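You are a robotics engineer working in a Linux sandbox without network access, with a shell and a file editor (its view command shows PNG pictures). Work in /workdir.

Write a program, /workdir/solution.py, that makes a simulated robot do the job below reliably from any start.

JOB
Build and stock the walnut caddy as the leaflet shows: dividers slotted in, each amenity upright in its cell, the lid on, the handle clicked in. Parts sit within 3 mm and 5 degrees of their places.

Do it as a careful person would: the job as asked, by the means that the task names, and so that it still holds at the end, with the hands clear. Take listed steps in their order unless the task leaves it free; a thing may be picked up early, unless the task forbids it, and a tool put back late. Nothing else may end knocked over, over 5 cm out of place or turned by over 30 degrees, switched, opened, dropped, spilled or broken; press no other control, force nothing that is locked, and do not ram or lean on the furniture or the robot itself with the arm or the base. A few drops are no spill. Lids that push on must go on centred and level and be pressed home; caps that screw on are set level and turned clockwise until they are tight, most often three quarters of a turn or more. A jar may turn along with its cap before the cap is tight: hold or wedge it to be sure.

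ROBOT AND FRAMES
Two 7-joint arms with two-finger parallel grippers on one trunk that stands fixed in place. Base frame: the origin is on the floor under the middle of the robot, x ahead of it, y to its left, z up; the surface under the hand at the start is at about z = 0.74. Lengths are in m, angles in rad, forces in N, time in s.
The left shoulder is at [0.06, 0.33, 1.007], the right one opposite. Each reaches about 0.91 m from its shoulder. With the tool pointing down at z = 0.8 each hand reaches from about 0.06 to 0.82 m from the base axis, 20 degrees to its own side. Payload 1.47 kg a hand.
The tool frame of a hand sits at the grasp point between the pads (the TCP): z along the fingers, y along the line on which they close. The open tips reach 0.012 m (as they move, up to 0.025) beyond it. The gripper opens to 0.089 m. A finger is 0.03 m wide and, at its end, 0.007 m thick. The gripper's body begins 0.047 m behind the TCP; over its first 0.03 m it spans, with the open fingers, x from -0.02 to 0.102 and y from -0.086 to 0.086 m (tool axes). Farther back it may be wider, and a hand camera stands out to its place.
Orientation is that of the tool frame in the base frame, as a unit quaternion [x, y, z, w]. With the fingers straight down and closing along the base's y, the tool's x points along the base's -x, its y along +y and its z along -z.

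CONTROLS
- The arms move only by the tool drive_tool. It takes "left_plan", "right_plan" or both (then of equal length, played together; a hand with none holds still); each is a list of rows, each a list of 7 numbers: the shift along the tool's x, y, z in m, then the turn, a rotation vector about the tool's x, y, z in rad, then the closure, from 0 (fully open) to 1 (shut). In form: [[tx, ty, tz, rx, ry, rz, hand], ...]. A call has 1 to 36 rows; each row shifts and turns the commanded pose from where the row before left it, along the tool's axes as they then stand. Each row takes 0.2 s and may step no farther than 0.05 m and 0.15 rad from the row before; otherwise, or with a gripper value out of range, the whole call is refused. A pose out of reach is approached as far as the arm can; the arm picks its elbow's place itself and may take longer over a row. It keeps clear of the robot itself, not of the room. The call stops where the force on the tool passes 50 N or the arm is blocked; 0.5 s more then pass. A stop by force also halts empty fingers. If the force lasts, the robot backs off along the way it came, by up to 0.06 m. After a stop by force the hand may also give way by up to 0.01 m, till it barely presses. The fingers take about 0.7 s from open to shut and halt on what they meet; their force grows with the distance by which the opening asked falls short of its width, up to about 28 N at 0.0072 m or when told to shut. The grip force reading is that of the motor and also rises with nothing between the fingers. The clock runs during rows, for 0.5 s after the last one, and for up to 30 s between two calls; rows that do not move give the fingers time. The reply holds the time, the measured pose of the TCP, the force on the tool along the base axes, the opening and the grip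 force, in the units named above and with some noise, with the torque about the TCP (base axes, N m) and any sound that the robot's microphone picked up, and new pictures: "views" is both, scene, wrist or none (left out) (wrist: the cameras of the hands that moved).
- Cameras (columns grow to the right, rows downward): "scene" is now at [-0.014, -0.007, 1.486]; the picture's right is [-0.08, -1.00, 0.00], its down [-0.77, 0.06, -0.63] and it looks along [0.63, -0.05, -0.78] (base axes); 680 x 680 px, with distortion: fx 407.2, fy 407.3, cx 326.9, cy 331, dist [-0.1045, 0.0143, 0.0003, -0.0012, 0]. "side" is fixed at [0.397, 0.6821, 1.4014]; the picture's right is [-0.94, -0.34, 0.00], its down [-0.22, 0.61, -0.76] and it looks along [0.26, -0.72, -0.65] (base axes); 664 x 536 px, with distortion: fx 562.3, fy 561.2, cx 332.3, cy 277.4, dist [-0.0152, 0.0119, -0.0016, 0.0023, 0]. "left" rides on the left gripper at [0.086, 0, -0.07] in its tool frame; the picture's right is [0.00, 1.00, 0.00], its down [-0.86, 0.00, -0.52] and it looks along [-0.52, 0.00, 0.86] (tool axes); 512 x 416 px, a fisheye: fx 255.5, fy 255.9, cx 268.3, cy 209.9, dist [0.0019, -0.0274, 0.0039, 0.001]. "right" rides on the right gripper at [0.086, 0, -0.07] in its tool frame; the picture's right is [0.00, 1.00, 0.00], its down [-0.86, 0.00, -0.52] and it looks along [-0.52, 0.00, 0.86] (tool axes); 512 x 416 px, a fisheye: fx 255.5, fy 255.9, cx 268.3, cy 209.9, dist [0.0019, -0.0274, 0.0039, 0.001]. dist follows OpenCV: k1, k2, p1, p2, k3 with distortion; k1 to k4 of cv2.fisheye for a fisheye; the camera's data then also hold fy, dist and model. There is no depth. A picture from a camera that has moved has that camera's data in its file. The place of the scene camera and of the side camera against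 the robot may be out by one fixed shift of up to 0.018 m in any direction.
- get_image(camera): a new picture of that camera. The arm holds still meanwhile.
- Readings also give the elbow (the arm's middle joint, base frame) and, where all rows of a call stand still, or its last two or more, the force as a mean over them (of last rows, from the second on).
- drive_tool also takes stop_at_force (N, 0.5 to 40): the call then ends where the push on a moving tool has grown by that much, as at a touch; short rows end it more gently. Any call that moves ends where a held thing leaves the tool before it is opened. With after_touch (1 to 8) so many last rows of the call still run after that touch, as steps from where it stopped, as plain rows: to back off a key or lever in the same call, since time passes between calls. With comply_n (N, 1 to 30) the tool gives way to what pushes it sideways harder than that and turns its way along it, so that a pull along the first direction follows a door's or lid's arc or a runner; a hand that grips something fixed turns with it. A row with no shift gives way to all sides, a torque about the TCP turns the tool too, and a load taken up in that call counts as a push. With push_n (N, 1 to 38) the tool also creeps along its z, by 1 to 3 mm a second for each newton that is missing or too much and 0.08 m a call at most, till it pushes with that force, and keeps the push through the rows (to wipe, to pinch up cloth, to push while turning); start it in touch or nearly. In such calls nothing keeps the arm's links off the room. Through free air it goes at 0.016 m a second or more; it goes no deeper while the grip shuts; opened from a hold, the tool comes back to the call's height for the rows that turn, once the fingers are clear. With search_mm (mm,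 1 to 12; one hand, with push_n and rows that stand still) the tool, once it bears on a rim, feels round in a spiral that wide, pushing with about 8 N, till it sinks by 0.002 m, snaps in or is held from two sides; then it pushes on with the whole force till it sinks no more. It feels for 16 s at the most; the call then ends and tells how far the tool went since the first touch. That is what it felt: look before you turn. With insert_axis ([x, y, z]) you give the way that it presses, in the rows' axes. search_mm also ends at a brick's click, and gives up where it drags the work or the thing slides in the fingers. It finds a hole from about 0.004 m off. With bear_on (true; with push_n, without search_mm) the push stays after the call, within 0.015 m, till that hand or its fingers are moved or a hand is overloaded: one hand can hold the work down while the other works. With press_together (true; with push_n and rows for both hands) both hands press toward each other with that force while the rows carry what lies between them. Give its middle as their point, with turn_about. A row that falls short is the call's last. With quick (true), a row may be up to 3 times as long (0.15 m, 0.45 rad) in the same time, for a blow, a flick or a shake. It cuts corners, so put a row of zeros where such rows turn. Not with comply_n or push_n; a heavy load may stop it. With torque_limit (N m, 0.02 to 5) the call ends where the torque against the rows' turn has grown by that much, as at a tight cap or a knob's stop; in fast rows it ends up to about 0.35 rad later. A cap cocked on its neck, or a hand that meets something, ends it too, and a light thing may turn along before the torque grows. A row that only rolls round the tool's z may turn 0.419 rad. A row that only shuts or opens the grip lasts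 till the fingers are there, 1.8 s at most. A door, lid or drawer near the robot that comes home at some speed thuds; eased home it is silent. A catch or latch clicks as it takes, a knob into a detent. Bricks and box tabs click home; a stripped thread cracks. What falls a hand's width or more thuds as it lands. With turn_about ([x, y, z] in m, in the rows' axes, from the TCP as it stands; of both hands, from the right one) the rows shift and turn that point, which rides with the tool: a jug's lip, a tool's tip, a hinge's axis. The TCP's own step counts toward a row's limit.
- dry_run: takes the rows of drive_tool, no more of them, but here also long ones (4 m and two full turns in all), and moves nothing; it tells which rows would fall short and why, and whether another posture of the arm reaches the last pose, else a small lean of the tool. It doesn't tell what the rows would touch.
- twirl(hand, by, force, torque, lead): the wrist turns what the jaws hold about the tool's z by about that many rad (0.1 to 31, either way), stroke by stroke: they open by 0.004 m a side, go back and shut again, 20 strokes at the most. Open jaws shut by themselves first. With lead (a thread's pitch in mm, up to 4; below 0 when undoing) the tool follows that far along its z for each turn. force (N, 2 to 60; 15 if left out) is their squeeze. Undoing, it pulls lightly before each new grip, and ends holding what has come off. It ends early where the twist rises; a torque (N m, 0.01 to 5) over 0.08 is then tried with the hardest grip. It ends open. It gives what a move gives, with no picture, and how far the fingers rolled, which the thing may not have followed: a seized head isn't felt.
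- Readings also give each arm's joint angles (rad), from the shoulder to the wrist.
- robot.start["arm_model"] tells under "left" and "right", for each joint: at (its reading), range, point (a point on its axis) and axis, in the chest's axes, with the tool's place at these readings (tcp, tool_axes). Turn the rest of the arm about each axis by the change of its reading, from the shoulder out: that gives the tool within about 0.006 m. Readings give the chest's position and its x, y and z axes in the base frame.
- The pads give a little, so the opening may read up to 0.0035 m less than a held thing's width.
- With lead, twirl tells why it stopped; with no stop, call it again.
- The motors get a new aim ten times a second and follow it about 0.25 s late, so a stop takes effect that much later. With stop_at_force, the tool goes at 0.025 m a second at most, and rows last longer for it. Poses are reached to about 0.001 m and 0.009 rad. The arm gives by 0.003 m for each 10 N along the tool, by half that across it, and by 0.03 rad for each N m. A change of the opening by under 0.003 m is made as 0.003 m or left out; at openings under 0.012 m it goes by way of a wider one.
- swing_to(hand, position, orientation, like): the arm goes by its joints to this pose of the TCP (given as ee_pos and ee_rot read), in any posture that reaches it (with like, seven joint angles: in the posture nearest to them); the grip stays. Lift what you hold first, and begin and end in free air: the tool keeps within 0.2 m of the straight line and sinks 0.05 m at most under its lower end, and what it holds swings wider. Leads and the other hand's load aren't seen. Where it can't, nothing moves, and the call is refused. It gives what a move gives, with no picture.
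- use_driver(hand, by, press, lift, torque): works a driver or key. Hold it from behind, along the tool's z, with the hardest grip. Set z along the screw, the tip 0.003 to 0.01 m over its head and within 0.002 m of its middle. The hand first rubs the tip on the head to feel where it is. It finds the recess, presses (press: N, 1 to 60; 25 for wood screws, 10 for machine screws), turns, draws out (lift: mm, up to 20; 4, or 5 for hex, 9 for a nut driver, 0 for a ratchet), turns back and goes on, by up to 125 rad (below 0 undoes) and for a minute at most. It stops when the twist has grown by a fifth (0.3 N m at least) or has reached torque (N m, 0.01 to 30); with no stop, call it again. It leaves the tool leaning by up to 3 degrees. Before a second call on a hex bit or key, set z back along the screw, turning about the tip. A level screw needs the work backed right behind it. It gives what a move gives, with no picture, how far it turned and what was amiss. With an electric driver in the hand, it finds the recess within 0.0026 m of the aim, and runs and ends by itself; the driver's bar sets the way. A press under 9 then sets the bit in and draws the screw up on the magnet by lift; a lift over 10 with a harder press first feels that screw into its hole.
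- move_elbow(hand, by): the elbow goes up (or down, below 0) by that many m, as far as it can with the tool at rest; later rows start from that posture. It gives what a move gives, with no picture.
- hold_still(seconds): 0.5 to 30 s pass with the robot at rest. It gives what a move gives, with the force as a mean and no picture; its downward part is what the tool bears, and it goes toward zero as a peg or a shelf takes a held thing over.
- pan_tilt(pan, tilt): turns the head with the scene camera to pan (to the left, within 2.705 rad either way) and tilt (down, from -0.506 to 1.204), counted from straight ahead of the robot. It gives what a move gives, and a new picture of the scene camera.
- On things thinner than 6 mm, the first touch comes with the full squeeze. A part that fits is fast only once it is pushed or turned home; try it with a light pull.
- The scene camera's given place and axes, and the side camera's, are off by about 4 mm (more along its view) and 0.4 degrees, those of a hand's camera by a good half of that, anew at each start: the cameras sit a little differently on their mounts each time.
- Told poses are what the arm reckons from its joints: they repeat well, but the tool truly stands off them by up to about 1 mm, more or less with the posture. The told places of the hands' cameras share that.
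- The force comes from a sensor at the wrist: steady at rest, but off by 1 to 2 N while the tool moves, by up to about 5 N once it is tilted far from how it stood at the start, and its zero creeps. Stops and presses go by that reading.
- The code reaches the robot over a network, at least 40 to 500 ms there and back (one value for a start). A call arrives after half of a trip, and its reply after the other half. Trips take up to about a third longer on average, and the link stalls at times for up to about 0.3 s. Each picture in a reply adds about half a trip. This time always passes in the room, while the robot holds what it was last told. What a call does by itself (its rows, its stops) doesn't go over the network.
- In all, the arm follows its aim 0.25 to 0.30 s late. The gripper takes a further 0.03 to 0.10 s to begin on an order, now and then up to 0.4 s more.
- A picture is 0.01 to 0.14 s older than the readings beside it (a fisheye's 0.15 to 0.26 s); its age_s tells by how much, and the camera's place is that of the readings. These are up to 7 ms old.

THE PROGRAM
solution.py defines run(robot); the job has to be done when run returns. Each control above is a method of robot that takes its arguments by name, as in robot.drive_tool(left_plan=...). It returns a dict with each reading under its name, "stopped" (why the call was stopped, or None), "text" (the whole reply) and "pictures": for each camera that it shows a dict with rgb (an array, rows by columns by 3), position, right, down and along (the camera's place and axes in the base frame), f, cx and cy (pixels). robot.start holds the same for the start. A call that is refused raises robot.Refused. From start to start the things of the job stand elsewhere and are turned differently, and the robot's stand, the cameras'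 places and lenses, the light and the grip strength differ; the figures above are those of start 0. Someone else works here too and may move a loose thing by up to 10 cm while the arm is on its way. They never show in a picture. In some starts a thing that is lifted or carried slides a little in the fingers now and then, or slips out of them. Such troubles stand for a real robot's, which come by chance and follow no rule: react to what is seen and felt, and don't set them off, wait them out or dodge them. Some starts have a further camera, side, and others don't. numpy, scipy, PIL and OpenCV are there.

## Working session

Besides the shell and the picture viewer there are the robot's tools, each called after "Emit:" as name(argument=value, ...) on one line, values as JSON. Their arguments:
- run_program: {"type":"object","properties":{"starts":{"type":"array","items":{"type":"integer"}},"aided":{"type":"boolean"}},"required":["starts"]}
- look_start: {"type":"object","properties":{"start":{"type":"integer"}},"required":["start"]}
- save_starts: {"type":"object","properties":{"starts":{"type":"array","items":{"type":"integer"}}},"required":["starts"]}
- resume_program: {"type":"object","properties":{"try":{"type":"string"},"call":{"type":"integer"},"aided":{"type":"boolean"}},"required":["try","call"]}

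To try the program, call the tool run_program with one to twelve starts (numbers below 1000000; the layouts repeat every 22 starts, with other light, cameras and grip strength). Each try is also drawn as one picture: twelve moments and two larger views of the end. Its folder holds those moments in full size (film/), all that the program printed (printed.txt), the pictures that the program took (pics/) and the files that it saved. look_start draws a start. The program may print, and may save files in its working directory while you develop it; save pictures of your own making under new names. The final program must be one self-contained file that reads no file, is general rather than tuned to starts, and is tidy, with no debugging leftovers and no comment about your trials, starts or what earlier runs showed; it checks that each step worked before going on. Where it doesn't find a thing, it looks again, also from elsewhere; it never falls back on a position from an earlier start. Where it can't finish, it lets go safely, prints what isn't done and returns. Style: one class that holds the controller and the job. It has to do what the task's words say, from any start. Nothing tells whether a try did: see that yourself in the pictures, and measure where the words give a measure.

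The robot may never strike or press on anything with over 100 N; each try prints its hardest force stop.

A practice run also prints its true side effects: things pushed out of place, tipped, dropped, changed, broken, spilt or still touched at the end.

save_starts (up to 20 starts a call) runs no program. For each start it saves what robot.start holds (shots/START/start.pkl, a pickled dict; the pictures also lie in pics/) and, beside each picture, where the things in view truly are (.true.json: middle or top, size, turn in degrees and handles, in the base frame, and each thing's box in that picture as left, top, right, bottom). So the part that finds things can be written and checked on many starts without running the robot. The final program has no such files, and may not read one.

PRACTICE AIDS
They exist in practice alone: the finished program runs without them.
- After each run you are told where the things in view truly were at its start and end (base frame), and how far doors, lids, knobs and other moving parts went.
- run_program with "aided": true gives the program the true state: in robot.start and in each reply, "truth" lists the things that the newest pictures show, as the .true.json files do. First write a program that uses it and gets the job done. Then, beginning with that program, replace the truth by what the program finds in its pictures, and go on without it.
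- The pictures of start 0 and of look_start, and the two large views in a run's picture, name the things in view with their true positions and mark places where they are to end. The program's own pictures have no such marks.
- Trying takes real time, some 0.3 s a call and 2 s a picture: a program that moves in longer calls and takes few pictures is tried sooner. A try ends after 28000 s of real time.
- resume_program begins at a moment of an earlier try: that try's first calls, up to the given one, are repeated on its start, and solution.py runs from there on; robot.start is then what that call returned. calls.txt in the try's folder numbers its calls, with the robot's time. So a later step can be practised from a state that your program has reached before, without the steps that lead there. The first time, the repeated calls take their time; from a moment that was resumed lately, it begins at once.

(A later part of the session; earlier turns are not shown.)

```bash
cd /workdir; cat src/55_look.py src/60_plan.py src/65_carry.py; cat build.sh devwrap.py m2.py m3.py dev.py tr.py plantest.py
```

```text
    # ------------------------------------------------------------ looking

    def look(self, hand):
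        reply = self.robot.get_image(camera=hand)
        self.reading.update(reply)
        view = make_view(hand, reply["pictures"][hand], self.tool_pose(hand), self.gap(hand))
        view.frame = view.told @ pose(self.mount[hand][:3], turn(self.mount[hand][3:]))
        if hand in self.table_colour:
            classify(view, self.table_colour[hand])
        return view

    def look_from(self, hand, poses, enough=99):
        """Pictures from those of the poses that the hand can get to."""
        views = []
        for goal in poses:
            if len(views) < enough and overreach(self.arms[hand], goal) < -0.015 \
                    and self.room([goal], OPEN, self.solids(hand)) > 0.025 and self.enter(hand, [goal], OPEN):
                views.append(self.look(hand))
        return views

    def look_at(self, hand, point, yaws, lean=0.25):
        """One picture of a point, taken along the first of these bearings that the hand can."""
        poses = [aimed(point, yaw, lean + extra, distance) for distance in (0.2, 0.26, 0.33)
                 for extra in (0, 0.3) for yaw in yaws]
        return self.look_from(hand, poses, 1)

    def survey(self, hand):
        """Pictures of this hand's half of the table from high up."""
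        arm = self.arms[hand]
        spots = ((0.40, 0.42), (0.66, 0.36), (0.62, 0.12), (0.38, 0.08))
        views = self.look_from(hand, [overhead(arm, x, y * side_of(arm)) for x, y in spots])
        if hand not in self.table_colour:
            self.table_colour[hand] = table_tone(views, TABLE_HEIGHT)
            for view in views:
                classify(view, self.table_colour[hand])
        return views

    def screen_for(self, thing, views):
        for view in views:
            screen(view, self.solids(view.hand, without=thing)[len(self.tops):])

    def find_tray(self, views):
        self.screen_for(self.tray, views)
        for x, y, yaw in likely_spots(views, self.tray, [0.58, 0, TABLE_HEIGHT + 0.035])[:2]:
            frame = pose((x, y, TABLE_HEIGHT + MAT), turn(Z * yaw))
            frame, score = climb(views, self.tray, frame, 4 * MM, 2 * DEG)
            if score > 0.3:
                self.tray.pose = frame
                return
        raise RuntimeError("the tray is not to be seen")

    def calibrate(self, hand, views):
        """Looks at the tray from all round to learn how the camera sits on this hand."""
        arm, centre = self.arms[hand], self.tray.pose[:3, 3]
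        side, poses = side_of(arm), []
        outward = azimuth(arm, centre)
        for yaw, lean, height in ((0.5, 0.45, 0.18), (0.5, 0, 0.17), (1.6, 0, 0.14), (2.2, -0.3, 0.19),
                                  (3.0, 0, 0.17), (3.7, 0, 0.14), (4.7, 0, 0.17)):
            goal = tool(centre + Z * height, outward + side * yaw, lean)
            goal = shifted(goal, -goal[:3, 2] * [0.1, 0.1, 0] - goal[:3, 0] * [0.02, 0.02, 0])
            while overreach(arm, goal) > -0.025:
                goal = shifted(goal, turn(Z * outward) @ X * -0.01)
            poses.append(goal)
        views = views + self.look_from(hand, poses)
        self.screen_for(self.tray, views)
        slack = [0.01, 0.01, 2 * MM, 1e-5, 1e-5, 0.05]
        frame, support, self.mount[hand] = fit_edges(
            views, self.tray.shape, self.tray.pose, slack, reaches=(9, 7, 6, 5, 4, 3, 2, 1.5, 1.5),
            mount=self.mount[hand])
        if support < 0.6:
            raise RuntimeError(f"the {hand} camera does not agree with the tray's outline")
        self.tray.pose = frame
        return views

    def furnish(self):
        self.station = self.tray.pose
        self.tops, self.fixtures = (placed(solids, self.station) for solids in workbench())

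    def get_bearings(self):
        self.park("left")
        views = {hand: self.survey(hand) for hand in ("right", "left")}
        self.find_tray(views["left"] + views["right"])
        self.furnish()
        for hand in HANDS:
            views[hand] = self.calibrate(hand, views[hand])
        self.furnish()
        return views["left"] + views["right"]

    # ------------------------------------------------------------ finding things

    def levels(self, x, y):
        """Heights of what a loose thing may rest on near here."""
        base, spot = self.station[2, 3], np.array([[x, y, self.station[2, 3] - MAT / 2]])
        local = apply(invert(self.tops[1].frame), spot)[0]
        beyond = (np.abs(local) - self.tops[1].half)[:2].max()
        found = [base] * bool(beyond < 0.03) + [base - MAT] * bool(beyond > -0.03)
        if (np.abs(apply(invert(self.tray.pose), spot)[0]) < self.tray.shape.half)[:2].all():
            found = [base + FLOOR, base + RIM]
        return found

    def find(self, thing, views):
        """Searches the whole table in these views. Tells whether the thing was found."""
        self.screen_for(thing, views)
        shape, others = thing.shape, self.solids(views[0].hand, without=thing)
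        height = self.station[2, 3] + {"handle": 0.136, "lid": 0.002}.get(shape.kind, 0.016)
        reach = 0.01 if shape.symmetry == 2 else 0.02
        taken = [solid for other in self.things if other is not thing and other.pose is not None
                 and other.colour == thing.colour for solid in placed(other.shape.solids, other.pose)]
        taken += [] if thing is self.handle else self.fixtures[:2]
        trials = []
        for x, y, yaw in likely_spots(views, thing, [*self.station[:2, 3] + [0.03, 0], height], taken):
            near = best_views(views, np.array([x, y, height]))
            offsets = lattice(x + spread(reach, reach / 3), y + spread(reach, reach / 3), self.levels(x, y))
            middle = offsets.mean(0)
            for frame in resting_poses(shape, yaw):
                scores = agreement(near, thing, shifted(frame, middle), offsets - middle, 60)
                trials.append((scores.max(), shifted(frame, offsets[scores.argmax()]), near))
        trials.sort(key=lambda trial: -trial[0])
        trials = [trial for trial in trials[:5] if trial[0] > 0.7 * trials[0][0] > 0]
        fits = [refine(near, thing, frame) for _, frame, near in trials]
        if max([score for _, score in fits], default=0) < 1.15:
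            fits += [refine_freely(near, thing, frame) for _, frame, near in trials[:2]]
        fits = [fit for fit in fits if clearance(apply(fit[0], shape.cloud), others) > -5 * MM
                and clearance(apply(fit[0], [shape.middle]), others) > 2 * MM]
        frame, thing.score = max(fits, key=lambda fit: fit[1], default=(None, 0))
        if thing.score > 0.7:
            thing.pose = frame
        return thing.score > 0.7

    def take_stock(self, views):
        """Finds every loose thing, the strongly coloured ones first."""
        for thing in sorted(self.things[1:], key=lambda t: t.colour in ("black", "cream", "grey", "white")):
            if self.find(thing, views) and thing.shape.symmetry == 2:
                self.fixtures += placed(holder(thing.shape), thing.pose)

    def track(self, thing, views):
        """Corrects a thing's pose by these views. Tells whether it is about where it was."""
        self.screen_for(thing, views)
        near, far = settle(views, thing, thing.pose), refine(views, thing, thing.pose)
        frame, thing.score = far if far[1] > near[1] + 0.05 else near
        if thing.score > 0.7:
            thing.pose = frame
        return thing.score > 0.7

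    def sight_tray(self, view):
        """The tray's pose as one picture shows it, or None."""
        self.screen_for(self.tray, [view])
        slack = [3 * MM, 3 * MM, 0.5 * MM, 0.001, 0.001, 0.02]
        frame, support, _ = fit_edges([view], self.tray.shape, self.tray.pose, slack)
        log("   tray", view.hand, desc(frame), round(support, 2))
        return frame if support > 0.5 else None

    def follow_tray(self, view):
        """Takes the tray, with all that is in it, to be where this picture shows it."""
        frame = self.sight_tray(view)
        if frame is not None:
            change = frame @ invert(self.tray.pose)
            for thing in self.things:
                if thing.done or thing is self.tray:
                    thing.pose = change @ thing.pose
        return frame is not None

    # ------------------------------------------------------------ planning transfers

    def options(self, thing, sources, targets):
        """Every hand, hold and pair of poses by which a thing might go, each with a first cost."""
        found = []
        for hand, hold in product(HANDS, thing.shape.holds):
            ends = [[end for end in (make_end(self.arms[hand], hold, *pair) for pair in pairs) if end]
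                    for pairs in (sources, targets)]
            for source, target in product(*ends):
                cost = hold.cost + source.cost + target.cost + 0.15 * abs(source.winding - target.winding)
                if abs(source.winding - target.winding) < 2.9:
                    found.append(Record(hand=hand, hold=hold, source=source, target=target, cost=cost))
        return found

    def plan(self, thing, goals):
        """The easiest transfer of a thing to one of these poses, or None."""
        shape, solids = thing.shape, self.solids("left", without=thing)
        sources = [(frame, 0.0) for frame in alike(shape, thing.pose)]
        if shape.kind == "divider":
            sources += [(frame @ pose(rotation=turn(X * a * DEG)), 1.0) for frame, _ in sources for a in (-4, 4)]
        targets = [(frame, 0.0) for goal in goals for frame in alike(shape, goal)]
        queue = [(option.cost, k, False, option) for k, option in enumerate(self.options(thing, sources, targets))]
        heapq.heapify(queue)
        tries = 0
        while queue and tries < 25:
            cost, k, measured, option = heapq.heappop(queue)
            ends = (option.source, option.target)
            if measured:
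                tries += 1
                if self.complete(thing, option, solids):
                    return option
            elif all(self.room_at(end, option.hold.width + SNUG, solids) > 0.8 * MM for end in ends):
                cost += sum(max(0.0, 1 - end.room / (8 * MM)) ** 2 for end in ends)
                heapq.heappush(queue, (cost, k, True, option))
        return None

    def room_at(self, end, gap, solids):
        """Clearance of the gripper on its way down to a hold."""
        if end.room is None:
            end.room = self.room([shifted(end.tool, Z * h) for h in (0, 0.02, 0.045)], gap, solids)
        return end.room

    def complete(self, thing, option, solids):
        """Adds the whole path and the opening to an option. Tells whether the arm can follow it."""
        arm, width = self.arms[option.hand], option.hold.width
        start, end = option.source.tool, option.target.tool
        way = self.route(start, end, width, solids, apply(invert(option.hold.tool), thing.shape.cloud))
        if way is None:
            return False
        descent = [shifted(start, Z * h) for h in (0, 0.02, 0.045)]
        option.gap = next((width + extra for extra in (0.022, 0.014)
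                           if self.room(descent, width + extra, solids) > 5 * MM), width + SNUG)
        option.path = [hover(arm, start), *way, hover(arm, end)]
        return self.entry(option.hand, option.path, option.gap) is not None

    def free_spots(self, thing):
        """Clear places on the table in front of the mat, those that suit both arms first."""
        height = self.station[2, 3] - MAT
        solids = self.solids("left", without=thing)[1:]
        spots = [np.array([x, y, height]) for x, y in lattice(np.arange(0.32, 0.44, 0.03), spread(0.3, 0.05))]
        rooms = [clearance(np.array([spot + Z * 0.01]), solids, enough=0.1) for spot in spots]
        costs = [abs(spot[1]) + abs(spot[0] - 0.38) - 6 * room for spot, room in zip(spots, rooms)]
        return [spots[k] for k in np.argsort(costs) if rooms[k] > 0.05]

    def plan_detour(self, thing):
        """A transfer to a clear place from where the thing is easier to take: upright if it can be."""
        spots = self.free_spots(thing)[:3]
        upright = [[pose(spot, turn(Z * a * DEG)) for a in (0, 30, 60)[:3 if thing.shape.kind == "carton" else 1]]
                   for spot in spots]
        lying = [[shifted(frame, spot) for frame in lying_poses(thing.shape, np.arange(90, 271, 30))]
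                 for spot in spots]
        return next(filter(None, (self.plan(thing, goals) for goals in upright + lying)), None)

    # ------------------------------------------------------------ picking and putting down

    def feel_to(self, hand, goal, force, step=5 * MM):
        """Moves straight to a pose, ending at a touch. Tells whether it met nothing."""
        return self.drive(hand, [goal], step=step, angle=0.03, stop_at_force=force)

    def holds(self, hand, width):
        return -4.5 * MM < self.gap(hand) - width < 2.5 * MM and self.gap(hand) > 1.0 * MM

    def pick(self, thing, plan):
        """Takes hold of a thing after a last look at it. Tells whether the hand has it."""
        hand, hold, before = plan.hand, plan.hold, thing.pose
        if not self.enter(hand, plan.path, plan.gap):
            return False
        if not self.track(thing, [self.look(hand)]):
            thing.pose = None
            return False
        log("   seen", desc(thing.pose), round(thing.score, 2))
        goal = thing.pose @ invert(before) @ plan.source.tool
        if np.linalg.norm(goal[:3, 3] - plan.source.tool[:3, 3]) > 5 * MM:
            return False
        self.drive(hand, [shifted(goal, Z * 0.03)])
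        if self.feel_to(hand, goal, 6):
            self.set_gap(hand, 0)
            log("   gap", self.gap(hand), self.reading[hand + "_finger_force"], self.force(hand))
            if self.holds(hand, hold.width):
                thing.hand, thing.grip = hand, invert(self.tool_pose(hand)) @ thing.pose @ invert(before) @ plan.source.frame
                return True
            self.set_gap(hand, plan.gap)
        self.drive(hand, [plan.path[0]])
        return False

    def carry(self, thing, goal):
        """Takes a held thing up and over to just above a pose."""
        hand, end = thing.hand, goal @ invert(thing.grip)
        way = self.route(self.aim[hand], end, self.gap(hand), self.solids(hand), apply(thing.grip, thing.shape.cloud))
        return way is not None and self.drive(hand, way[1:2], step=0.012) and self.drive(hand, way[2:3], step=0.025, angle=0.1)

    def sight_load(self, thing, views):
        """Corrects how a held thing sits between the pads."""
        self.screen_for(thing, views)
        here = self.tool_pose(thing.hand)
        slack = [3 * MM, 0.5 * MM, 3 * MM, 0.01, 0.05, 0.01]
        frame, support, _ = fit_edges(views, thing.shape, here @ thing.grip, slack, here[:3, :3])
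        change = invert(here) @ frame @ invert(thing.grip)
        log("   load", len(views), "shift", (apply(invert(here) @ frame, thing.shape.middle) - apply(thing.grip, thing.shape.middle)) / MM,
              "turn", turn_between(np.eye(4), change) / DEG, round(support, 2), round(merit(views, thing, frame, support), 2))
        return invert(here) @ frame

    def side_view(self, thing):
        """A picture of a held thing over the tray from the other hand, aligned by the tray."""
        hand = other_hand(thing.hand)
        yaws = -side_of(self.arms[hand]) * np.array([45, 30, 60, 15]) * DEG
        views = self.look_at(hand, apply(thing.pose, [0, 0, 0.01]), yaws, lean=0.4)
        for view in views:
            seen = self.sight_tray(view)
            if seen is not None:
                view.frame = self.tray.pose @ invert(seen) @ view.frame
        return views

    def release(self, thing, width):
        hand = thing.hand
        self.set_gap(hand, width + SNUG - 2 * MM)
        thing.hand = None
        self.drive(hand, [hover(self.arms[hand], self.aim[hand])], step=0.015)
#!/bin/sh
# build.sh main.py [try call]
cd /workdir
cat src/[0-8]*.py devwrap.py $1 > solution.py
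if [ -n "$2" ]; then echo "RESUME=('$2',$3)" >> solution.py; fi
python -m py_compile solution.py && echo built


# ======================= development harness
import pickle, time, traceback, os
np.set_printoptions(precision=4, suppress=True, linewidth=220)
def desc(T):
    if T is None: return 'None'
    z=T[:3,2]; return '[%.4f %.4f %.4f] tilt %.1f az %.0f yaw %.1f'%(*T[:3,3],np.degrees(np.arccos(np.clip(abs(z[2]),-1,1))),np.degrees(heading(z)),np.degrees(heading(T[:3,0])))+(' DOWN' if z[2]<-0.05 else '')
LOG=open('log.txt','w')
def log(*a):
    print(*a,file=LOG); LOG.flush()
def say(*a):
    print(*a); log(*a)
class Tap:
    def __init__(s,robot,n=0):
        s.r=robot; s.start=robot.start; s.Refused=robot.Refused; s.n=n; s.job=None; s.truth={}; s.verbose=True
    def err(s,h,r,k):
        if k!='drive_tool': return ''
        T=pose(r[h+'_ee_pos'],Rotation.from_quat(r[h+'_ee_rot']).as_matrix()); a=s.job.aim[h]
        return 'e[%.1f %.1f %.1f|%.0f %.0f %.0f]'%(*(T-a)[:3,3]*1000,*turn_between(a,T)*1000)
    def __getattr__(s,k):
        f=getattr(s.r,k)
        def call(**kw):
            try: r=f(**kw)
            except s.Refused as e:
                log('  REFUSED',k,e); raise
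            s.n+=1
            for t in (r.get('truth') or {}).get('things',[]) if isinstance(r.get('truth'),dict) else (r.get('truth') or []): s.truth[t['name']]=t
            extra=[l for l in r['text'].split('\n') if l and not l.startswith(('clock','left_','right_','chest','head','left joints','right joints','stops so far'))]
            h=kw.get('hand') or kw.get('camera') or ('left' if 'left_plan' in kw else 'right')
            if k!='get_image' and (s.verbose or r['stopped'] or extra):
                log('  #%d t%.0f %s %s'%(s.n,r['clock'],k[:5],h[0]),r[h+'_ee_pos'],s.err(h,r,k),'F',r[h+'_ft_force'],'gap',r[h+'_finger_gap'],r[h+'_finger_force'],r['stopped'] or '',' | '.join(extra)[:330],r[h+'_joint angles'] if r['stopped'] or 'reach' in r['text'] else '')
            return r
        return call
class Dev(CaddyBuilder):
    def look(self,hand):
        v=CaddyBuilder.look(self,hand); v.n=self.robot.n
        self.metas[v.n]=dict(hand=hand,tool=v.tool,gap=v.gap,things=[(t.pose,t.hand,t.grip) for t in self.things],truth=self.reading.get('truth'))
        return v
    def state(self):
        return {k:v for k,v in vars(self).items() if k not in('robot','metas')}
    def mark(self,tag):
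        log('== mark %s call %d t%.0f cpu %.0f'%(tag,self.robot.n,self.reading['clock'],time.process_time()))
        st=self.state(); st['reading']={k:v for k,v in self.reading.items() if k!='pictures'}
        pickle.dump(st,open('state_%03d.pkl'%self.robot.n,'wb'))
RESUME=None
def run(robot):
    job=Dev.__new__(Dev); job.metas={}
    if RESUME:
        vars(job).update(pickle.load(open('/workdir/runs/%s/state_%03d.pkl'%RESUME,'rb'))); job.robot=Tap(robot,RESUME[1]); job.reading.update(robot.start)
    else: job.__init__(Tap(robot))
    job.robot.job=job
    try: main(job)
    except Exception: traceback.print_exc(file=__import__('sys').stdout)
    log('== end',job.robot.n,job.reading['clock'],time.process_time())
    pickle.dump(dict(metas=job.metas,state=job.state()),open('metas.pkl','wb'))
def main(j):
    if not RESUME:
        views=j.get_bearings()
        log('tray',desc(j.tray.pose),j.mount)
        j.take_stock(views)
        for t in j.things[1:]: log(t.name,round(t.score,2),desc(t.pose))
        j.mark('stock')
    t=j.dividers[0]; goal=j.tray.pose@t.place
    p=j.plan(t,[goal]); h=p.hand
    log(j.pick(t,p)); v=j.look(h); j.sight_load(t,[v])
    log(j.carry(t,p.target.frame))
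    v=j.look(h); j.follow_tray(v); j.sight_load(t,[v])
    s=j.side_view(t); j.sight_load(t,[v]+s); t.grip=j.sight_load(t,s)
    j.target=p.target.frame
    j.mark('over')
def main(j):
    t=j.dividers[0]; h=t.hand
    T=min(alike(t.shape,j.tray.pose@t.place),key=lambda f:np.linalg.norm(f-j.target))
    G=invert(t.grip)
    for dx,dy in ((0,0),(0,1),(0,-1),(0,1.8),(0,-1.8),(1,0),(-1.6,0),(2.2,0)):
        F=shifted(T,np.array([dx,dy,0])*MM)
        j.drive(h,[shifted(F,Z*0.034)@G])
        j.robot.verbose=False
        ok=j.feel_to(h,shifted(F,Z*0.024)@G,3,1*MM)
        say((dx,dy),ok,'z',round((t.pose[2,3]-T[2,3])*1000,1),'xy',(t.pose-T)[:2,3]*1000,j.force(h),j.reading[h+'_ft_torque'])
        if ok and (dx,dy) in ((0,0),(-1.6,0),(0,1)):
            ok=j.feel_to(h,shifted(F,-Z*0.003)@G,10,2*MM)
            say('   deep',ok,'z',round((t.pose[2,3]-T[2,3])*1000,1),'xy',(t.pose-T)[:2,3]*1000,j.force(h),j.reading[h+'_ft_torque'])
        j.drive(h,[shifted(F,Z*0.048)@G],step=0.01)
        v=j.look(h); j.follow_tray(v); v=j.look('right'); s=j.sight_tray(v); v.frame=j.tray.pose@invert(s)@v.frame; t.grip=j.sight_load(t,[v]); G=invert(t.grip)
        T=min(alike(t.shape,j.tray.pose@t.place),key=lambda f:np.linalg.norm(f-j.target))
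import glob,json,pickle,os,sys,time
for _f in sorted(glob.glob('/workdir/src/[0-4]*.py')): exec(open(_f).read())
np.set_printoptions(precision=4,suppress=True,linewidth=200)
MOUNT=pose([0.086,0,-0.07],Rotation.from_matrix(np.array([[0,1,0],[-0.8556,0,-0.5176],[-0.5176,0,0.8556]]).T).as_matrix())
def loadview(f,gap=0.0888,err=None):
    d=json.load(open(f+'.json')); d['rgb']=cv2.imread(f+'.png')[...,::-1].copy()
    v=make_view(f.split('_')[-1],d,None,gap); v.tool=v.told@invert(MOUNT); v.name=f; v.rgb=d['rgb']
    if err is not None: v.frame=v.told@pose(err[:3],turn(err[3:]))
    return v
def canvas(v,scale=2,gamma=0.7,mask=False):
    im=255*(np.clip(v.image,0,255)/255.)**gamma
    if mask and hasattr(v,'depth'):
        m=cv2.resize((v.depth<0.13).astype(np.uint8),None,fx=3,fy=3,interpolation=cv2.INTER_NEAREST)[:im.shape[0],:im.shape[1]]>0
        im[m]=im[m]*0.7+[60,0,0]
    return cv2.resize(im.astype(np.uint8),None,fx=scale,fy=scale,interpolation=cv2.INTER_CUBIC)
def dots(im,v,P,scale=2,col=(255,255,0),r=8):
    for u in (project(v,P)+0.5)*scale-0.5:
        cv2.circle(im,(int(round(u[0]*16)),int(round(u[1]*16))),r,col,-1,cv2.LINE_AA,4)
    return im
def show(ims,out='/workdir/v/a.png',cols=2,rot=True):
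    ims=[cv2.rotate(i,cv2.ROTATE_180) if rot else i for i in ims]
    while len(ims)%cols: ims.append(ims[0]*0)
    cv2.imwrite(out,np.vstack([np.hstack(ims[i:i+cols]) for i in range(0,len(ims),cols)])[...,::-1])
def desc(T):
    z=T[:3,2]; return '[%.4f %.4f %.4f] tilt %.1f az %.0f yaw %.1f'%(*T[:3,3],np.degrees(np.arccos(np.clip(z[2],-1,1))),np.degrees(heading(z)),np.degrees(heading(T[:3,0])))
SH=dict(bottle=bottle_shape(),carton=carton_shape(),pot=pot_shape(),jar=jar_shape(),lid=lid_shape(),long=divider_shape(209),short=divider_shape(157),handle=handle_shape(),tray=tray_shape())
NAMES={'mouth rinse':('bottle','blue'),'hair balm':('bottle','yellow'),'bath foam':('bottle','pink'),'hand cream':('bottle','white'),'sewing kit carton':('carton','red'),'shoe sponge carton':('carton','black'),'cotton buds carton':('carton','green'),'shaving foam carton':('carton','orange'),'face scrub pot':('pot','teal'),'body butter pot':('pot','purple'),'foot soak pot':('pot','grey'),'long divider':('long','wood'),'short divider':('short','wood')}
def true_pose(t):
    sh=SH[NAMES[t['name']][0]]
    R=turn(Z*t['yaw']*DEG)@turn(X*t['tilt']*DEG)
    if sh.kind=='carton' and t['tilt']>45: R=turn(Z*t['yaw']*DEG)@turn(Y*t['tilt']*DEG)
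    return pose(np.array(t['centre'])-R@sh.middle,R)
for _f in sorted(glob.glob('/workdir/src/[5-8]*.py')): _src=globals().get('_src','')+open(_f).read()
exec(_src)
def loadrun(run,state=None):
    M=pickle.load(open(f'/workdir/runs/{run}/metas.pkl','rb'))
    j=CaddyBuilder.__new__(CaddyBuilder); vars(j).update(M['state'] if state is None else pickle.load(open(f'/workdir/runs/{run}/state_{state:03d}.pkl','rb'))); j.metas=M['metas']; j.run=run
    pos={h:{f[:-5]:np.array(json.load(open(f))['position']) for f in sorted(glob.glob(f'/workdir/runs/{run}/pics/*_{h}.json')) if '/000_' not in f} for h in HANDS}
    def view(n):
        m=j.metas[n]; ks=[k for k in j.metas if j.metas[k]['hand']==m['hand']]; fs=list(pos[m['hand']]); f=fs[ks.index(n)-len(ks)] if len(fs)>=len(ks) else min(pos[m['hand']],key=lambda f:np.linalg.norm(pos[m['hand']][f]-(m['tool']@MOUNT)[:3,3])+1e-6*abs(list(pos[m['hand']]).index(f)-[k for k in j.metas if j.metas[k]['hand']==m['hand']].index(n)))
        v=loadview(f,m['gap'],j.mount[m['hand']]); v.tool=m['tool']; v.n=n; classify(v,j.table_colour[m['hand']]); return v
    j.view=view
    return j
def overlay(j,v,scale=1,things=None):
    im=canvas(v,scale)
    for t in things or j.things:
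        if t.pose is None: continue
        j.screen_for(t,[v]); p,_=outline(t.shape,t.pose,v.frame[:3,3]); dots(im,v,p[unblocked(v,p,project(v,p))][::(2 if scale==1 else 1)],scale,r=6)
    im=cv2.rotate(im,cv2.ROTATE_180); cv2.putText(im,str(v.n),(5,20),0,0.7,(0,255,255),2); return cv2.rotate(im,cv2.ROTATE_180)
def crop(j,v,t,frame=None,r=(40,40),s=5,pal=None,over=True,at=None,gamma=0.7):
    frame=t.pose if frame is None else frame
    u=project(v,apply(frame,t.shape.middle if at is None else at)); j.screen_for(t,[v]); im=canvas(v,s,gamma)
    if pal: im=cv2.resize(np.uint8(255*np.dstack([palette()[c][v.cells] for c in pal]).clip(0,1)),None,fx=s,fy=s,interpolation=cv2.INTER_NEAREST)
    if over:
        p,_=outline(t.shape,frame,v.frame[:3,3]); dots(im,v,p[unblocked(v,p,project(v,p))],s,r=14,col=(255,0,255))
    im=cv2.getRectSubPix(im,(2*r[0]*s,2*r[1]*s),(float(u[0]*s),float(u[1]*s)))
    im=cv2.rotate(im,cv2.ROTATE_180); cv2.putText(im,str(v.n),(5,20),0,0.7,(0,255,255),2); return im
def at_view(j,n):
    """set the job's things as they were believed at picture n"""
    for t,(p,h,g) in zip(j.things,j.metas[n]['things']): t.pose,t.hand,t.grip=p,h,g
    return j.view(n)
log=print
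import json,glob,sys,pickle
def truth(i):
    out={}
    for f in sorted(glob.glob(f'shots/{i}/pics/*.true.json')):
        for t in json.load(open(f))['things']:
            out[(t['name'],tuple(t['centre']))]=t
    return list(out.values())
if __name__=='__main__':
    for i in range(24):
        T=truth(i)
        d=pickle.load(open(f'shots/{i}/start.pkl','rb'))
        print('==',i,len(T),'side' in d['pictures'],d['left_ee_pos'],d['right_ee_pos'],d['chest position'])
        s=''
        for t in sorted(T,key=lambda t:t['name']):
            if 'divider' in t['name']:
                s+=f" {t['name'][0]}{t['centre'][:2]}{t['yaw']:.0f}"
        print(s, T[0]['foot_top_z'])
        s=''
        for t in sorted(T,key=lambda t:t['name']):
            if 'divider' not in t['name'] and (t['tilt']!=0 ):
                s+=f" {t['name']}{t['centre']} yaw{t['yaw']:.0f} tilt{t['tilt']} {t['foot_top_z']};"
        if s: print('   LYING',s)
from dev import *
from tr import truth
def scene(i,flip=False):
    st=pickle.load(open(f'shots/{i}/start.pkl','rb')); j=CaddyBuilder(Record(start=st)); T=truth(i)
    ld=min([t for t in T if t['name']=='long divider'],key=lambda t:t['centre'][0])['centre']; j.tray.pose=pose([ld[0]-0.122,ld[1]+0.02,0.752]); j.furnish()
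    for t in sorted(T,key=lambda t:t['centre'][0]+t['centre'][1]):
        th=next(x for x in j.things if x.pose is None and t['name'].startswith(x.name)); F=true_pose(t)
        if t['tilt']>45:
            c=np.array(t['centre'])
            if (F[:3,2]@(c-j.tops[1].frame[:3,3])<0)!=flip: F=turned(F,Z*np.pi,c)
            F=shifted(F,Z*(0.74-apply(F,th.shape.cloud)[:,2].min()))
        th.pose=F
    j.handle.pose=pose(j.tray.pose[:3,3]+[0.197,0.18,0.008],turn(Z*np.pi/2))
    j.lid.pose=pose([j.tray.pose[0,3]-0.163,j.tray.pose[1,3]+0.22,0.74]); j.jar.pose=pose([j.tray.pose[0,3]-0.15,j.tray.pose[1,3]-0.195,0.74])
    for t in j.dividers+[j.handle]: j.fixtures+=placed(holder(t.shape),t.pose if t is not j.handle else shifted(t.pose,0*Z))
    return j
def pd(p):
    f=lambda e:'(sl%.0f w%.1f r%.1f)'%(np.degrees(np.arccos(-e.tool[2,2])),e.winding,e.room*1000)
    return '%s %s>%s c%.1f g%.0f'%(p.hand[0],f(p.source),f(p.target),p.cost,(p.gap-p.hold.width)*1000)
if __name__=='__main__':
  for i in map(int,sys.argv[1:]):
    j=scene(i); print('== layout',i)
    for t in j.dividers+j.amenities+[j.lid,j.handle]:
        goal=j.jar.pose@pose(Z*0.039) if t is j.lid else j.tray.pose@t.place
        s='';t0=time.time()
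        for k in range(4):
            p=j.plan(t,[goal]); direct=p is not None
            p=p or j.plan_detour(t)
            if p is None: s+=' FAIL'; break
            s+=' | '+pd(p); t.pose=p.target.frame
            if direct: break
        else: s+=' LOOP'
        t.pose=goal
        print('  %-14s %.1fs'%(t.name,time.time()-t0),s)
```

View /workdir/start0/pics/000_scene.png

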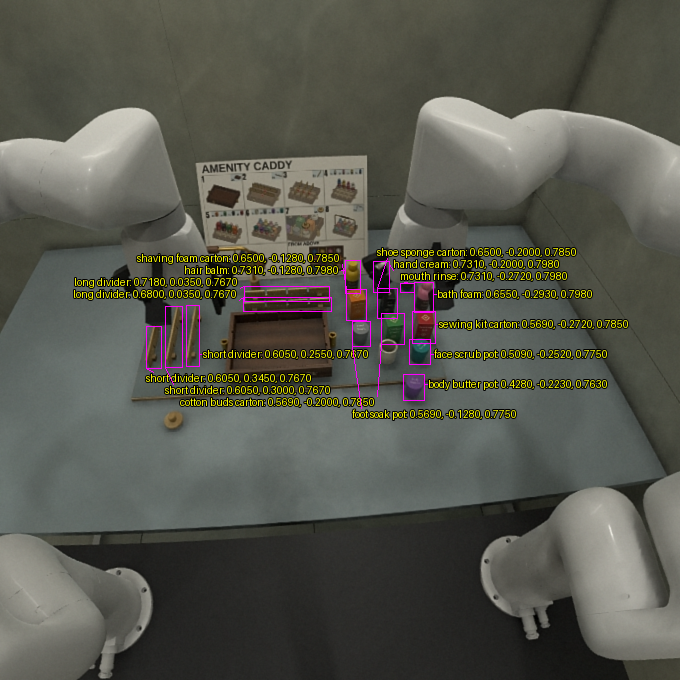

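```bash
cd /workdir; python tr.py 2>/dev/null | head -90; cat runs/012_start9/printed.txt | head -40; ls runs/012_start9 runs/011_start9; tail -30 runs/011_start9/log.txt
```

```text
== 0 16 True [0.4293, 0.1717, 1.0464] [0.4278, -0.1775, 1.0453] [0.0, 0.0002, 1.0069]
 l[0.68, 0.035]-90 l[0.718, 0.035]-90 s[0.605, 0.345]0 s[0.605, 0.3]0 s[0.605, 0.255]0 [0.752, 0.782]
== 1 16 True [0.5315, 0.087, 1.0242] [0.4429, -0.3373, 1.01] [0.0001, 0.0, 1.007]
 l[0.68, -0.065]-90 l[0.718, -0.065]-90 s[0.605, 0.245]0 s[0.605, 0.2]0 s[0.605, 0.155]0 [0.752, 0.782]
   LYING  bath foam[0.687, -0.48, 0.756] yaw-4 tilt91 [0.733, 0.779]; hand cream[0.834, -0.314, 0.756] yaw-87 tilt91 [0.733, 0.779]; mouth rinse[0.838, -0.398, 0.757] yaw-91 tilt90 [0.733, 0.78];
== 2 16 True [0.363, 0.1483, 1.0955] [0.4334, -0.1628, 1.0367] [-0.0002, 0.0001, 1.007]
 l[0.68, 0.085]-90 l[0.718, 0.085]-90 s[0.605, 0.395]0 s[0.605, 0.35]0 s[0.605, 0.305]0 [0.752, 0.782]
   LYING  mouth rinse[0.844, -0.311, 0.756] yaw93 tilt91 [0.733, 0.779];
== 3 16 True [0.4455, 0.1274, 0.9995] [0.5613, -0.2921, 0.9994] [-0.0, 0.0, 1.0068]
 l[0.68, 0.035]-90 l[0.718, 0.035]-90 s[0.605, 0.345]0 s[0.605, 0.3]0 s[0.605, 0.255]0 [0.752, 0.782]
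   LYING  body butter pot[0.394, -0.283, 0.759] yaw-91 tilt88 [0.731, 0.786];
== 4 16 True [0.4535, 0.3396, 1.0675] [0.3089, -0.4858, 1.0818] [-0.0, -0.0001, 1.0069]
 l[0.68, 0.135]-90 l[0.718, 0.135]-90 s[0.605, 0.445]0 s[0.605, 0.4]0 s[0.605, 0.355]0 [0.752, 0.782]
== 5 16 True [0.3525, 0.1703, 1.0966] [0.3438, -0.6123, 1.0164] [0.0001, 0.0001, 1.0069]
 l[0.68, 0.035]-90 l[0.718, 0.035]-90 s[0.605, 0.345]0 s[0.605, 0.3]0 s[0.605, 0.255]0 [0.752, 0.782]
   LYING  bath foam[0.623, -0.38, 0.756] yaw-1 tilt91 [0.733, 0.779];
== 6 16 True [0.3903, 0.0276, 1.0527] [0.4167, -0.3342, 1.0463] [0.0, -0.0001, 1.007]
 l[0.68, -0.065]-90 l[0.718, -0.065]-90 s[0.605, 0.245]0 s[0.605, 0.2]0 s[0.605, 0.155]0 [0.752, 0.782]
   LYING  hand cream[0.83, -0.345, 0.756] yaw-88 tilt91 [0.733, 0.779];
== 7 16 True [0.436, 0.1553, 1.0216] [0.4338, -0.1611, 1.0696] [-0.0, 0.0, 1.007]
 l[0.68, 0.085]-90 l[0.718, 0.085]-90 s[0.605, 0.395]0 s[0.605, 0.35]0 s[0.605, 0.305]0 [0.752, 0.782]
   LYING  mouth rinse[0.654, -0.334, 0.756] yaw-4 tilt91 [0.733, 0.779];
== 8 16 True [0.45, 0.1086, 1.0281] [0.4323, -0.2735, 1.0834] [0.0, -0.0001, 1.0071]
 l[0.68, -0.015]-90 l[0.718, -0.015]-90 s[0.605, 0.295]0 s[0.605, 0.25]0 s[0.605, 0.205]0 [0.752, 0.782]
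   LYING  hand cream[0.833, -0.28, 0.757] yaw-89 tilt90 [0.733, 0.78];
== 9 16 True [0.4404, 0.1429, 1.0577] [0.449, -0.261, 1.0234] [-0.0, 0.0001, 1.0069]
 l[0.68, 0.035]-90 l[0.718, 0.035]-90 s[0.605, 0.345]0 s[0.605, 0.3]0 s[0.605, 0.255]0 [0.752, 0.782]
== 10 16 True [0.359, 0.1559, 1.0974] [0.3583, -0.1581, 1.1029] [-0.0, -0.0001, 1.0071]
 l[0.68, 0.035]-90 l[0.718, 0.035]-90 s[0.605, 0.345]0 s[0.605, 0.3]0 s[0.605, 0.255]0 [0.752, 0.782]
   LYING  mouth rinse[0.748, -0.377, 0.756] yaw178 tilt91 [0.733, 0.779];
== 11 16 True [0.3901, 0.0415, 1.077] [0.4582, -0.3099, 1.0318] [-0.0, -0.0, 1.0071]
 l[0.68, -0.065]-90 l[0.718, -0.065]-90 s[0.605, 0.245]0 s[0.605, 0.2]0 s[0.605, 0.155]0 [0.752, 0.782]
== 12 16 True [0.4402, 0.1433, 1.0324] [0.4171, -0.2004, 1.0211] [-0.0001, -0.0001, 1.007]
 l[0.68, 0.035]-90 l[0.718, 0.035]-90 s[0.605, 0.345]0 s[0.605, 0.3]0 s[0.605, 0.255]0 [0.752, 0.782]
   LYING  bath foam[0.646, -0.379, 0.756] yaw-174 tilt91 [0.733, 0.779]; face scrub pot[0.403, -0.282, 0.759] yaw97 tilt88 [0.731, 0.786]; hand cream[0.843, -0.203, 0.756] yaw89 tilt91 [0.733, 0.779];
== 13 16 True [0.3534, 0.1691, 1.1065] [0.4132, -0.2083, 1.0869] [0.0001, 0.0001, 1.007]
 l[0.68, 0.035]-90 l[0.718, 0.035]-90 s[0.605, 0.345]0 s[0.605, 0.3]0 s[0.605, 0.255]0 [0.752, 0.782]
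   LYING  bath foam[0.629, -0.357, 0.756] yaw-4 tilt91 [0.733, 0.779]; face scrub pot[0.552, -0.35, 0.758] yaw-176 tilt88 [0.735, 0.781]; mouth rinse[0.704, -0.36, 0.756] yaw1 tilt91 [0.733, 0.779];
== 14 16 True [0.4567, 0.2771, 1.0329] [0.4444, -0.1294, 1.0262] [-0.0001, -0.0002, 1.007]
 l[0.73, 0.135]-90 l[0.768, 0.135]-90 s[0.655, 0.445]0 s[0.655, 0.4]0 s[0.655, 0.355]0 [0.752, 0.782]
   LYING  bath foam[0.686, -0.263, 0.756] yaw-177 tilt91 [0.733, 0.779]; hand cream[0.872, -0.125, 0.757] yaw92 tilt90 [0.737, 0.777]; mouth rinse[0.744, -0.277, 0.756] yaw-3 tilt91 [0.733, 0.779];
== 15 16 True [0.4352, 0.1572, 0.998] [0.4155, -0.2038, 1.0902] [0.0, -0.0, 1.0069]
 l[0.73, 0.085]-90 l[0.768, 0.085]-90 s[0.655, 0.395]0 s[0.655, 0.35]0 s[0.655, 0.305]0 [0.752, 0.782]
   LYING  mouth rinse[0.879, -0.219, 0.756] yaw90 tilt91 [0.733, 0.779];
== 16 16 True [0.4337, 0.162, 1.0671] [0.344, -0.6126, 1.0841] [0.0001, -0.0001, 1.0072]
 l[0.68, 0.035]-90 l[0.718, 0.035]-90 s[0.605, 0.345]0 s[0.605, 0.3]0 s[0.605, 0.255]0 [0.752, 0.782]
   LYING  face scrub pot[0.41, -0.266, 0.758] yaw100 tilt88 [0.735, 0.781]; mouth rinse[0.825, -0.249, 0.757] yaw90 tilt90 [0.74, 0.774];
== 17 16 True [0.4282, 0.1748, 1.0408] [0.3489, -0.6081, 1.0004] [-0.0001, 0.0001, 1.0071]
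 l[0.68, 0.035]-90 l[0.718, 0.035]-90 s[0.605, 0.345]0 s[0.605, 0.3]0 s[0.605, 0.255]0 [0.752, 0.782]
   LYING  body butter pot[0.501, -0.36, 0.758] yaw-178 tilt88 [0.731, 0.785]; shoe sponge carton[0.823, -0.295, 0.758] yaw-19 tilt90 [0.74, 0.776];
== 18 16 True [0.4361, 0.1568, 1.0439] [0.396, -0.2394, 1.0544] [0.0001, -0.0001, 1.0071]
 l[0.68, 0.035]-90 l[0.718, 0.035]-90 s[0.605, 0.345]0 s[0.605, 0.3]0 s[0.605, 0.255]0 [0.752, 0.782]
   LYING  mouth rinse[0.824, -0.306, 0.756] yaw91 tilt91 [0.733, 0.779];
== 19 16 True [0.4205, 0.1932, 1.0817] [0.2824, -0.5208, 1.0193] [-0.0, 0.0001, 1.007]
 l[0.68, 0.085]-90 l[0.718, 0.085]-90 s[0.605, 0.395]0 s[0.605, 0.35]0 s[0.605, 0.305]0 [0.752, 0.782]
   LYING  face scrub pot[0.404, -0.224, 0.758] yaw-95 tilt88 [0.731, 0.785]; hand cream[0.844, -0.166, 0.757] yaw90 tilt90 [0.733, 0.78];
== 20 16 True [0.4486, 0.1132, 1.0495] [0.5795, -0.2621, 1.0] [-0.0, -0.0, 1.007]
 l[0.68, -0.015]-90 l[0.718, -0.015]-90 s[0.605, 0.295]0 s[0.605, 0.25]0 s[0.605, 0.205]0 [0.752, 0.782]
   LYING  face scrub pot[0.493, -0.392, 0.758] yaw177 tilt88 [0.731, 0.785];
== 21 16 True [0.4314, 0.1653, 1.0381] [0.6049, -0.2747, 1.0017] [0.0001, 0.0, 1.0069]
 l[0.68, 0.085]-90 l[0.718, 0.085]-90 s[0.605, 0.395]0 s[0.605, 0.35]0 s[0.605, 0.305]0 [0.752, 0.782]
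   LYING  face scrub pot[0.403, -0.076, 0.759] yaw89 tilt88 [0.732, 0.786];
== 22 16 True [0.4228, 0.1889, 1.0437] [0.4343, -0.1601, 1.0599] [-0.0002, 0.0, 1.0071]
 l[0.68, 0.035]-90 l[0.718, 0.035]-90 s[0.605, 0.345]0 s[0.605, 0.3]0 s[0.605, 0.255]0 [0.752, 0.782]
== 23 16 True [0.4575, 0.0718, 1.0265] [0.4606, -0.3039, 1.043] [-0.0, 0.0001, 1.007]
 l[0.68, -0.065]-90 l[0.718, -0.065]-90 s[0.605, 0.245]0 s[0.605, 0.2]0 s[0.605, 0.155]0 [0.752, 0.782]
   LYING  bath foam[0.687, -0.48, 0.756] yaw-4 tilt91 [0.733, 0.779]; hand cream[0.834, -0.314, 0.756] yaw-87 tilt91 [0.733, 0.779]; mouth rinse[0.838, -0.398, 0.757] yaw-91 tilt90 [0.733, 0.78];
(0, 0) True z 24.4 xy [-0.1618 -0.5882] [ 0.3 -0.1  0. ] [0.02, 0.03, 0.01]
   deep True z -0.4 xy [-0.1618 -0.1882] [-1.  -0.1  3.8] [0.37, 0.06, 0.09]
(0, 1) False z 26.9 xy [-0.037   0.2035] [ 0.  -0.7  0.1] [0.03, 0.01, 0.02]
(0, -1) False z 29.2 xy [ 0.5667 -1.2704] [0.2 0.  0.5] [-0.02, 0.03, 0.0]
(0, 1.8) False z 29.0 xy [-0.3367  1.4807] [ 0.3 -1.2  0.7] [0.09, 0.03, 0.0]
(0, -1.8) False z 28.5 xy [ 0.2439 -1.2392] [-0.2  0.3 -0.2] [0.02, -0.04, 0.01]
(1, 0) True z 24.1 xy [0.37   0.0606] [-0.1  0.2 -0.2] [-0.03, -0.03, 0.01]
(-1.6, 0) False z 29.7 xy [-2.1246 -0.4578] [0.1 0.3 0.4] [-0.13, -0.03, 0.03]
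(2.2, 0) False z 29.3 xy [1.5637 0.2811] [-0.2  0.1  0.2] [-0.05, -0.01, -0.01]
runs/011_start9:
calls.txt
film
film.png
log.txt
metas.pkl
pics
printed.txt
solution.py
state_055.pkl
state_069.pkl

runs/012_start9:
calls.txt
film
film.png
log.txt
metas.pkl
pics
printed.txt
solution.py
cotton buds 1.3 [0.5691 -0.2012 0.7509] tilt 0.1 az 92 yaw 93.5
shaving foam 1.37 [0.6502 -0.1299 0.7510] tilt 0.1 az 92 yaw 97.7
face scrub 1.28 [0.4641 -0.2212 0.7520] tilt 0.1 az 68 yaw -0.0
body butter 1.3 [0.4032 -0.0916 0.7391] tilt 0.1 az 40 yaw -0.0
foot soak 1.13 [0.5690 -0.1291 0.7510] tilt 0.2 az 83 yaw -0.0
cream jar 1.08 [0.4217 -0.2865 0.7384] tilt 0.0 az 75 yaw -0.0
lid 1.25 [0.4560 0.2359 0.7514] tilt 0.0 az -63 yaw 0.0
== mark stock call 55 t100 cpu 43
  #56 t134 drive r [0.4759, 0.0134, 1.0297] e[-0.7 -0.5 -0.3|1 2 2] F [0.4, -0.4, 0.2] gap 0.0888 0.1   
  #57 t139 swing r [0.3997, -0.4201, 1.03]  F [0.3, -0.1, -0.1] gap 0.0888 0.0   
  #58 t144 drive l [0.6803, 0.0345, 0.8494] e[0.3 -0.1 0.3|3 -0 0] F [0.5, 0.5, 0.2] gap 0.026 0.0   
   seen [0.6797 0.0352 0.7516] tilt 0.1 az -56 yaw 90.0 1.11
  #60 t146 drive l [0.6792, 0.0352, 0.8191] e[-0.5 0.0 -0.0|2 -1 0] F [0.1, 0.0, 0.3] gap 0.026 0.0   
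  #61 t148 drive l [0.68, 0.0348, 0.7891] e[0.3 -0.4 -0.0|2 -1 0] F [0.4, 0.0, 0.1] gap 0.026 0.2   
  #62 t150 drive l [0.68, 0.0349, 0.7893] e[0.3 -0.3 0.2|2 -1 0] F [0.4, 0.1, 0.0] gap 0.004 25.6   
   gap 0.004 25.6 [0.4 0.1 0. ]
True
   load 1 shift [-3.7738  0.3474 -0.8427] turn [-0.9333  0.2003  0.0652] 0.63 0.95
  #64 t153 drive l [0.6802, 0.0352, 0.8495] e[0.5 0.0 0.4|2 -1 0] F [0.2, 0.1, 0.0] gap 0.004 25.6   
  #65 t155 drive l [0.5319, 0.0537, 0.8492] e[-0.5 -0.4 0.1|1 1 1] F [0.3, 0.2, 0.1] gap 0.004 25.8   
True
   tray left [0.5579 0.0552 0.7519] tilt 0.0 az -83 yaw -0.0 0.88
   load 1 shift [-2.6353  0.1727 -0.8727] turn [-0.9709  0.5048  0.0418] 0.62 0.99
  #67 t158 swing r [0.4021, -0.0758, 1.0303]  F [0.6, -0.3, 0.2] gap 0.0888 0.0   
  #68 t160 drive r [0.4018, -0.0755, 0.9729] e[-0.3 0.0 0.3|1 -2 -1] F [0.4, -0.2, 0.4] gap 0.0888 0.0   
   tray right [0.5581 0.0542 0.7513] tilt 0.0 az -24 yaw -0.1 0.83
   load 2 shift [ 0.4185  0.2217 -0.3361] turn [-0.9341  0.2876  0.0588] 0.69 1.09
   load 1 shift [ 0.3458 -0.0395 -0.1866] turn [0.189  0.1593 0.0542] 0.71 0.99
== mark over call 69 t160 cpu 44
== end 69 160.0 43.856169803
```

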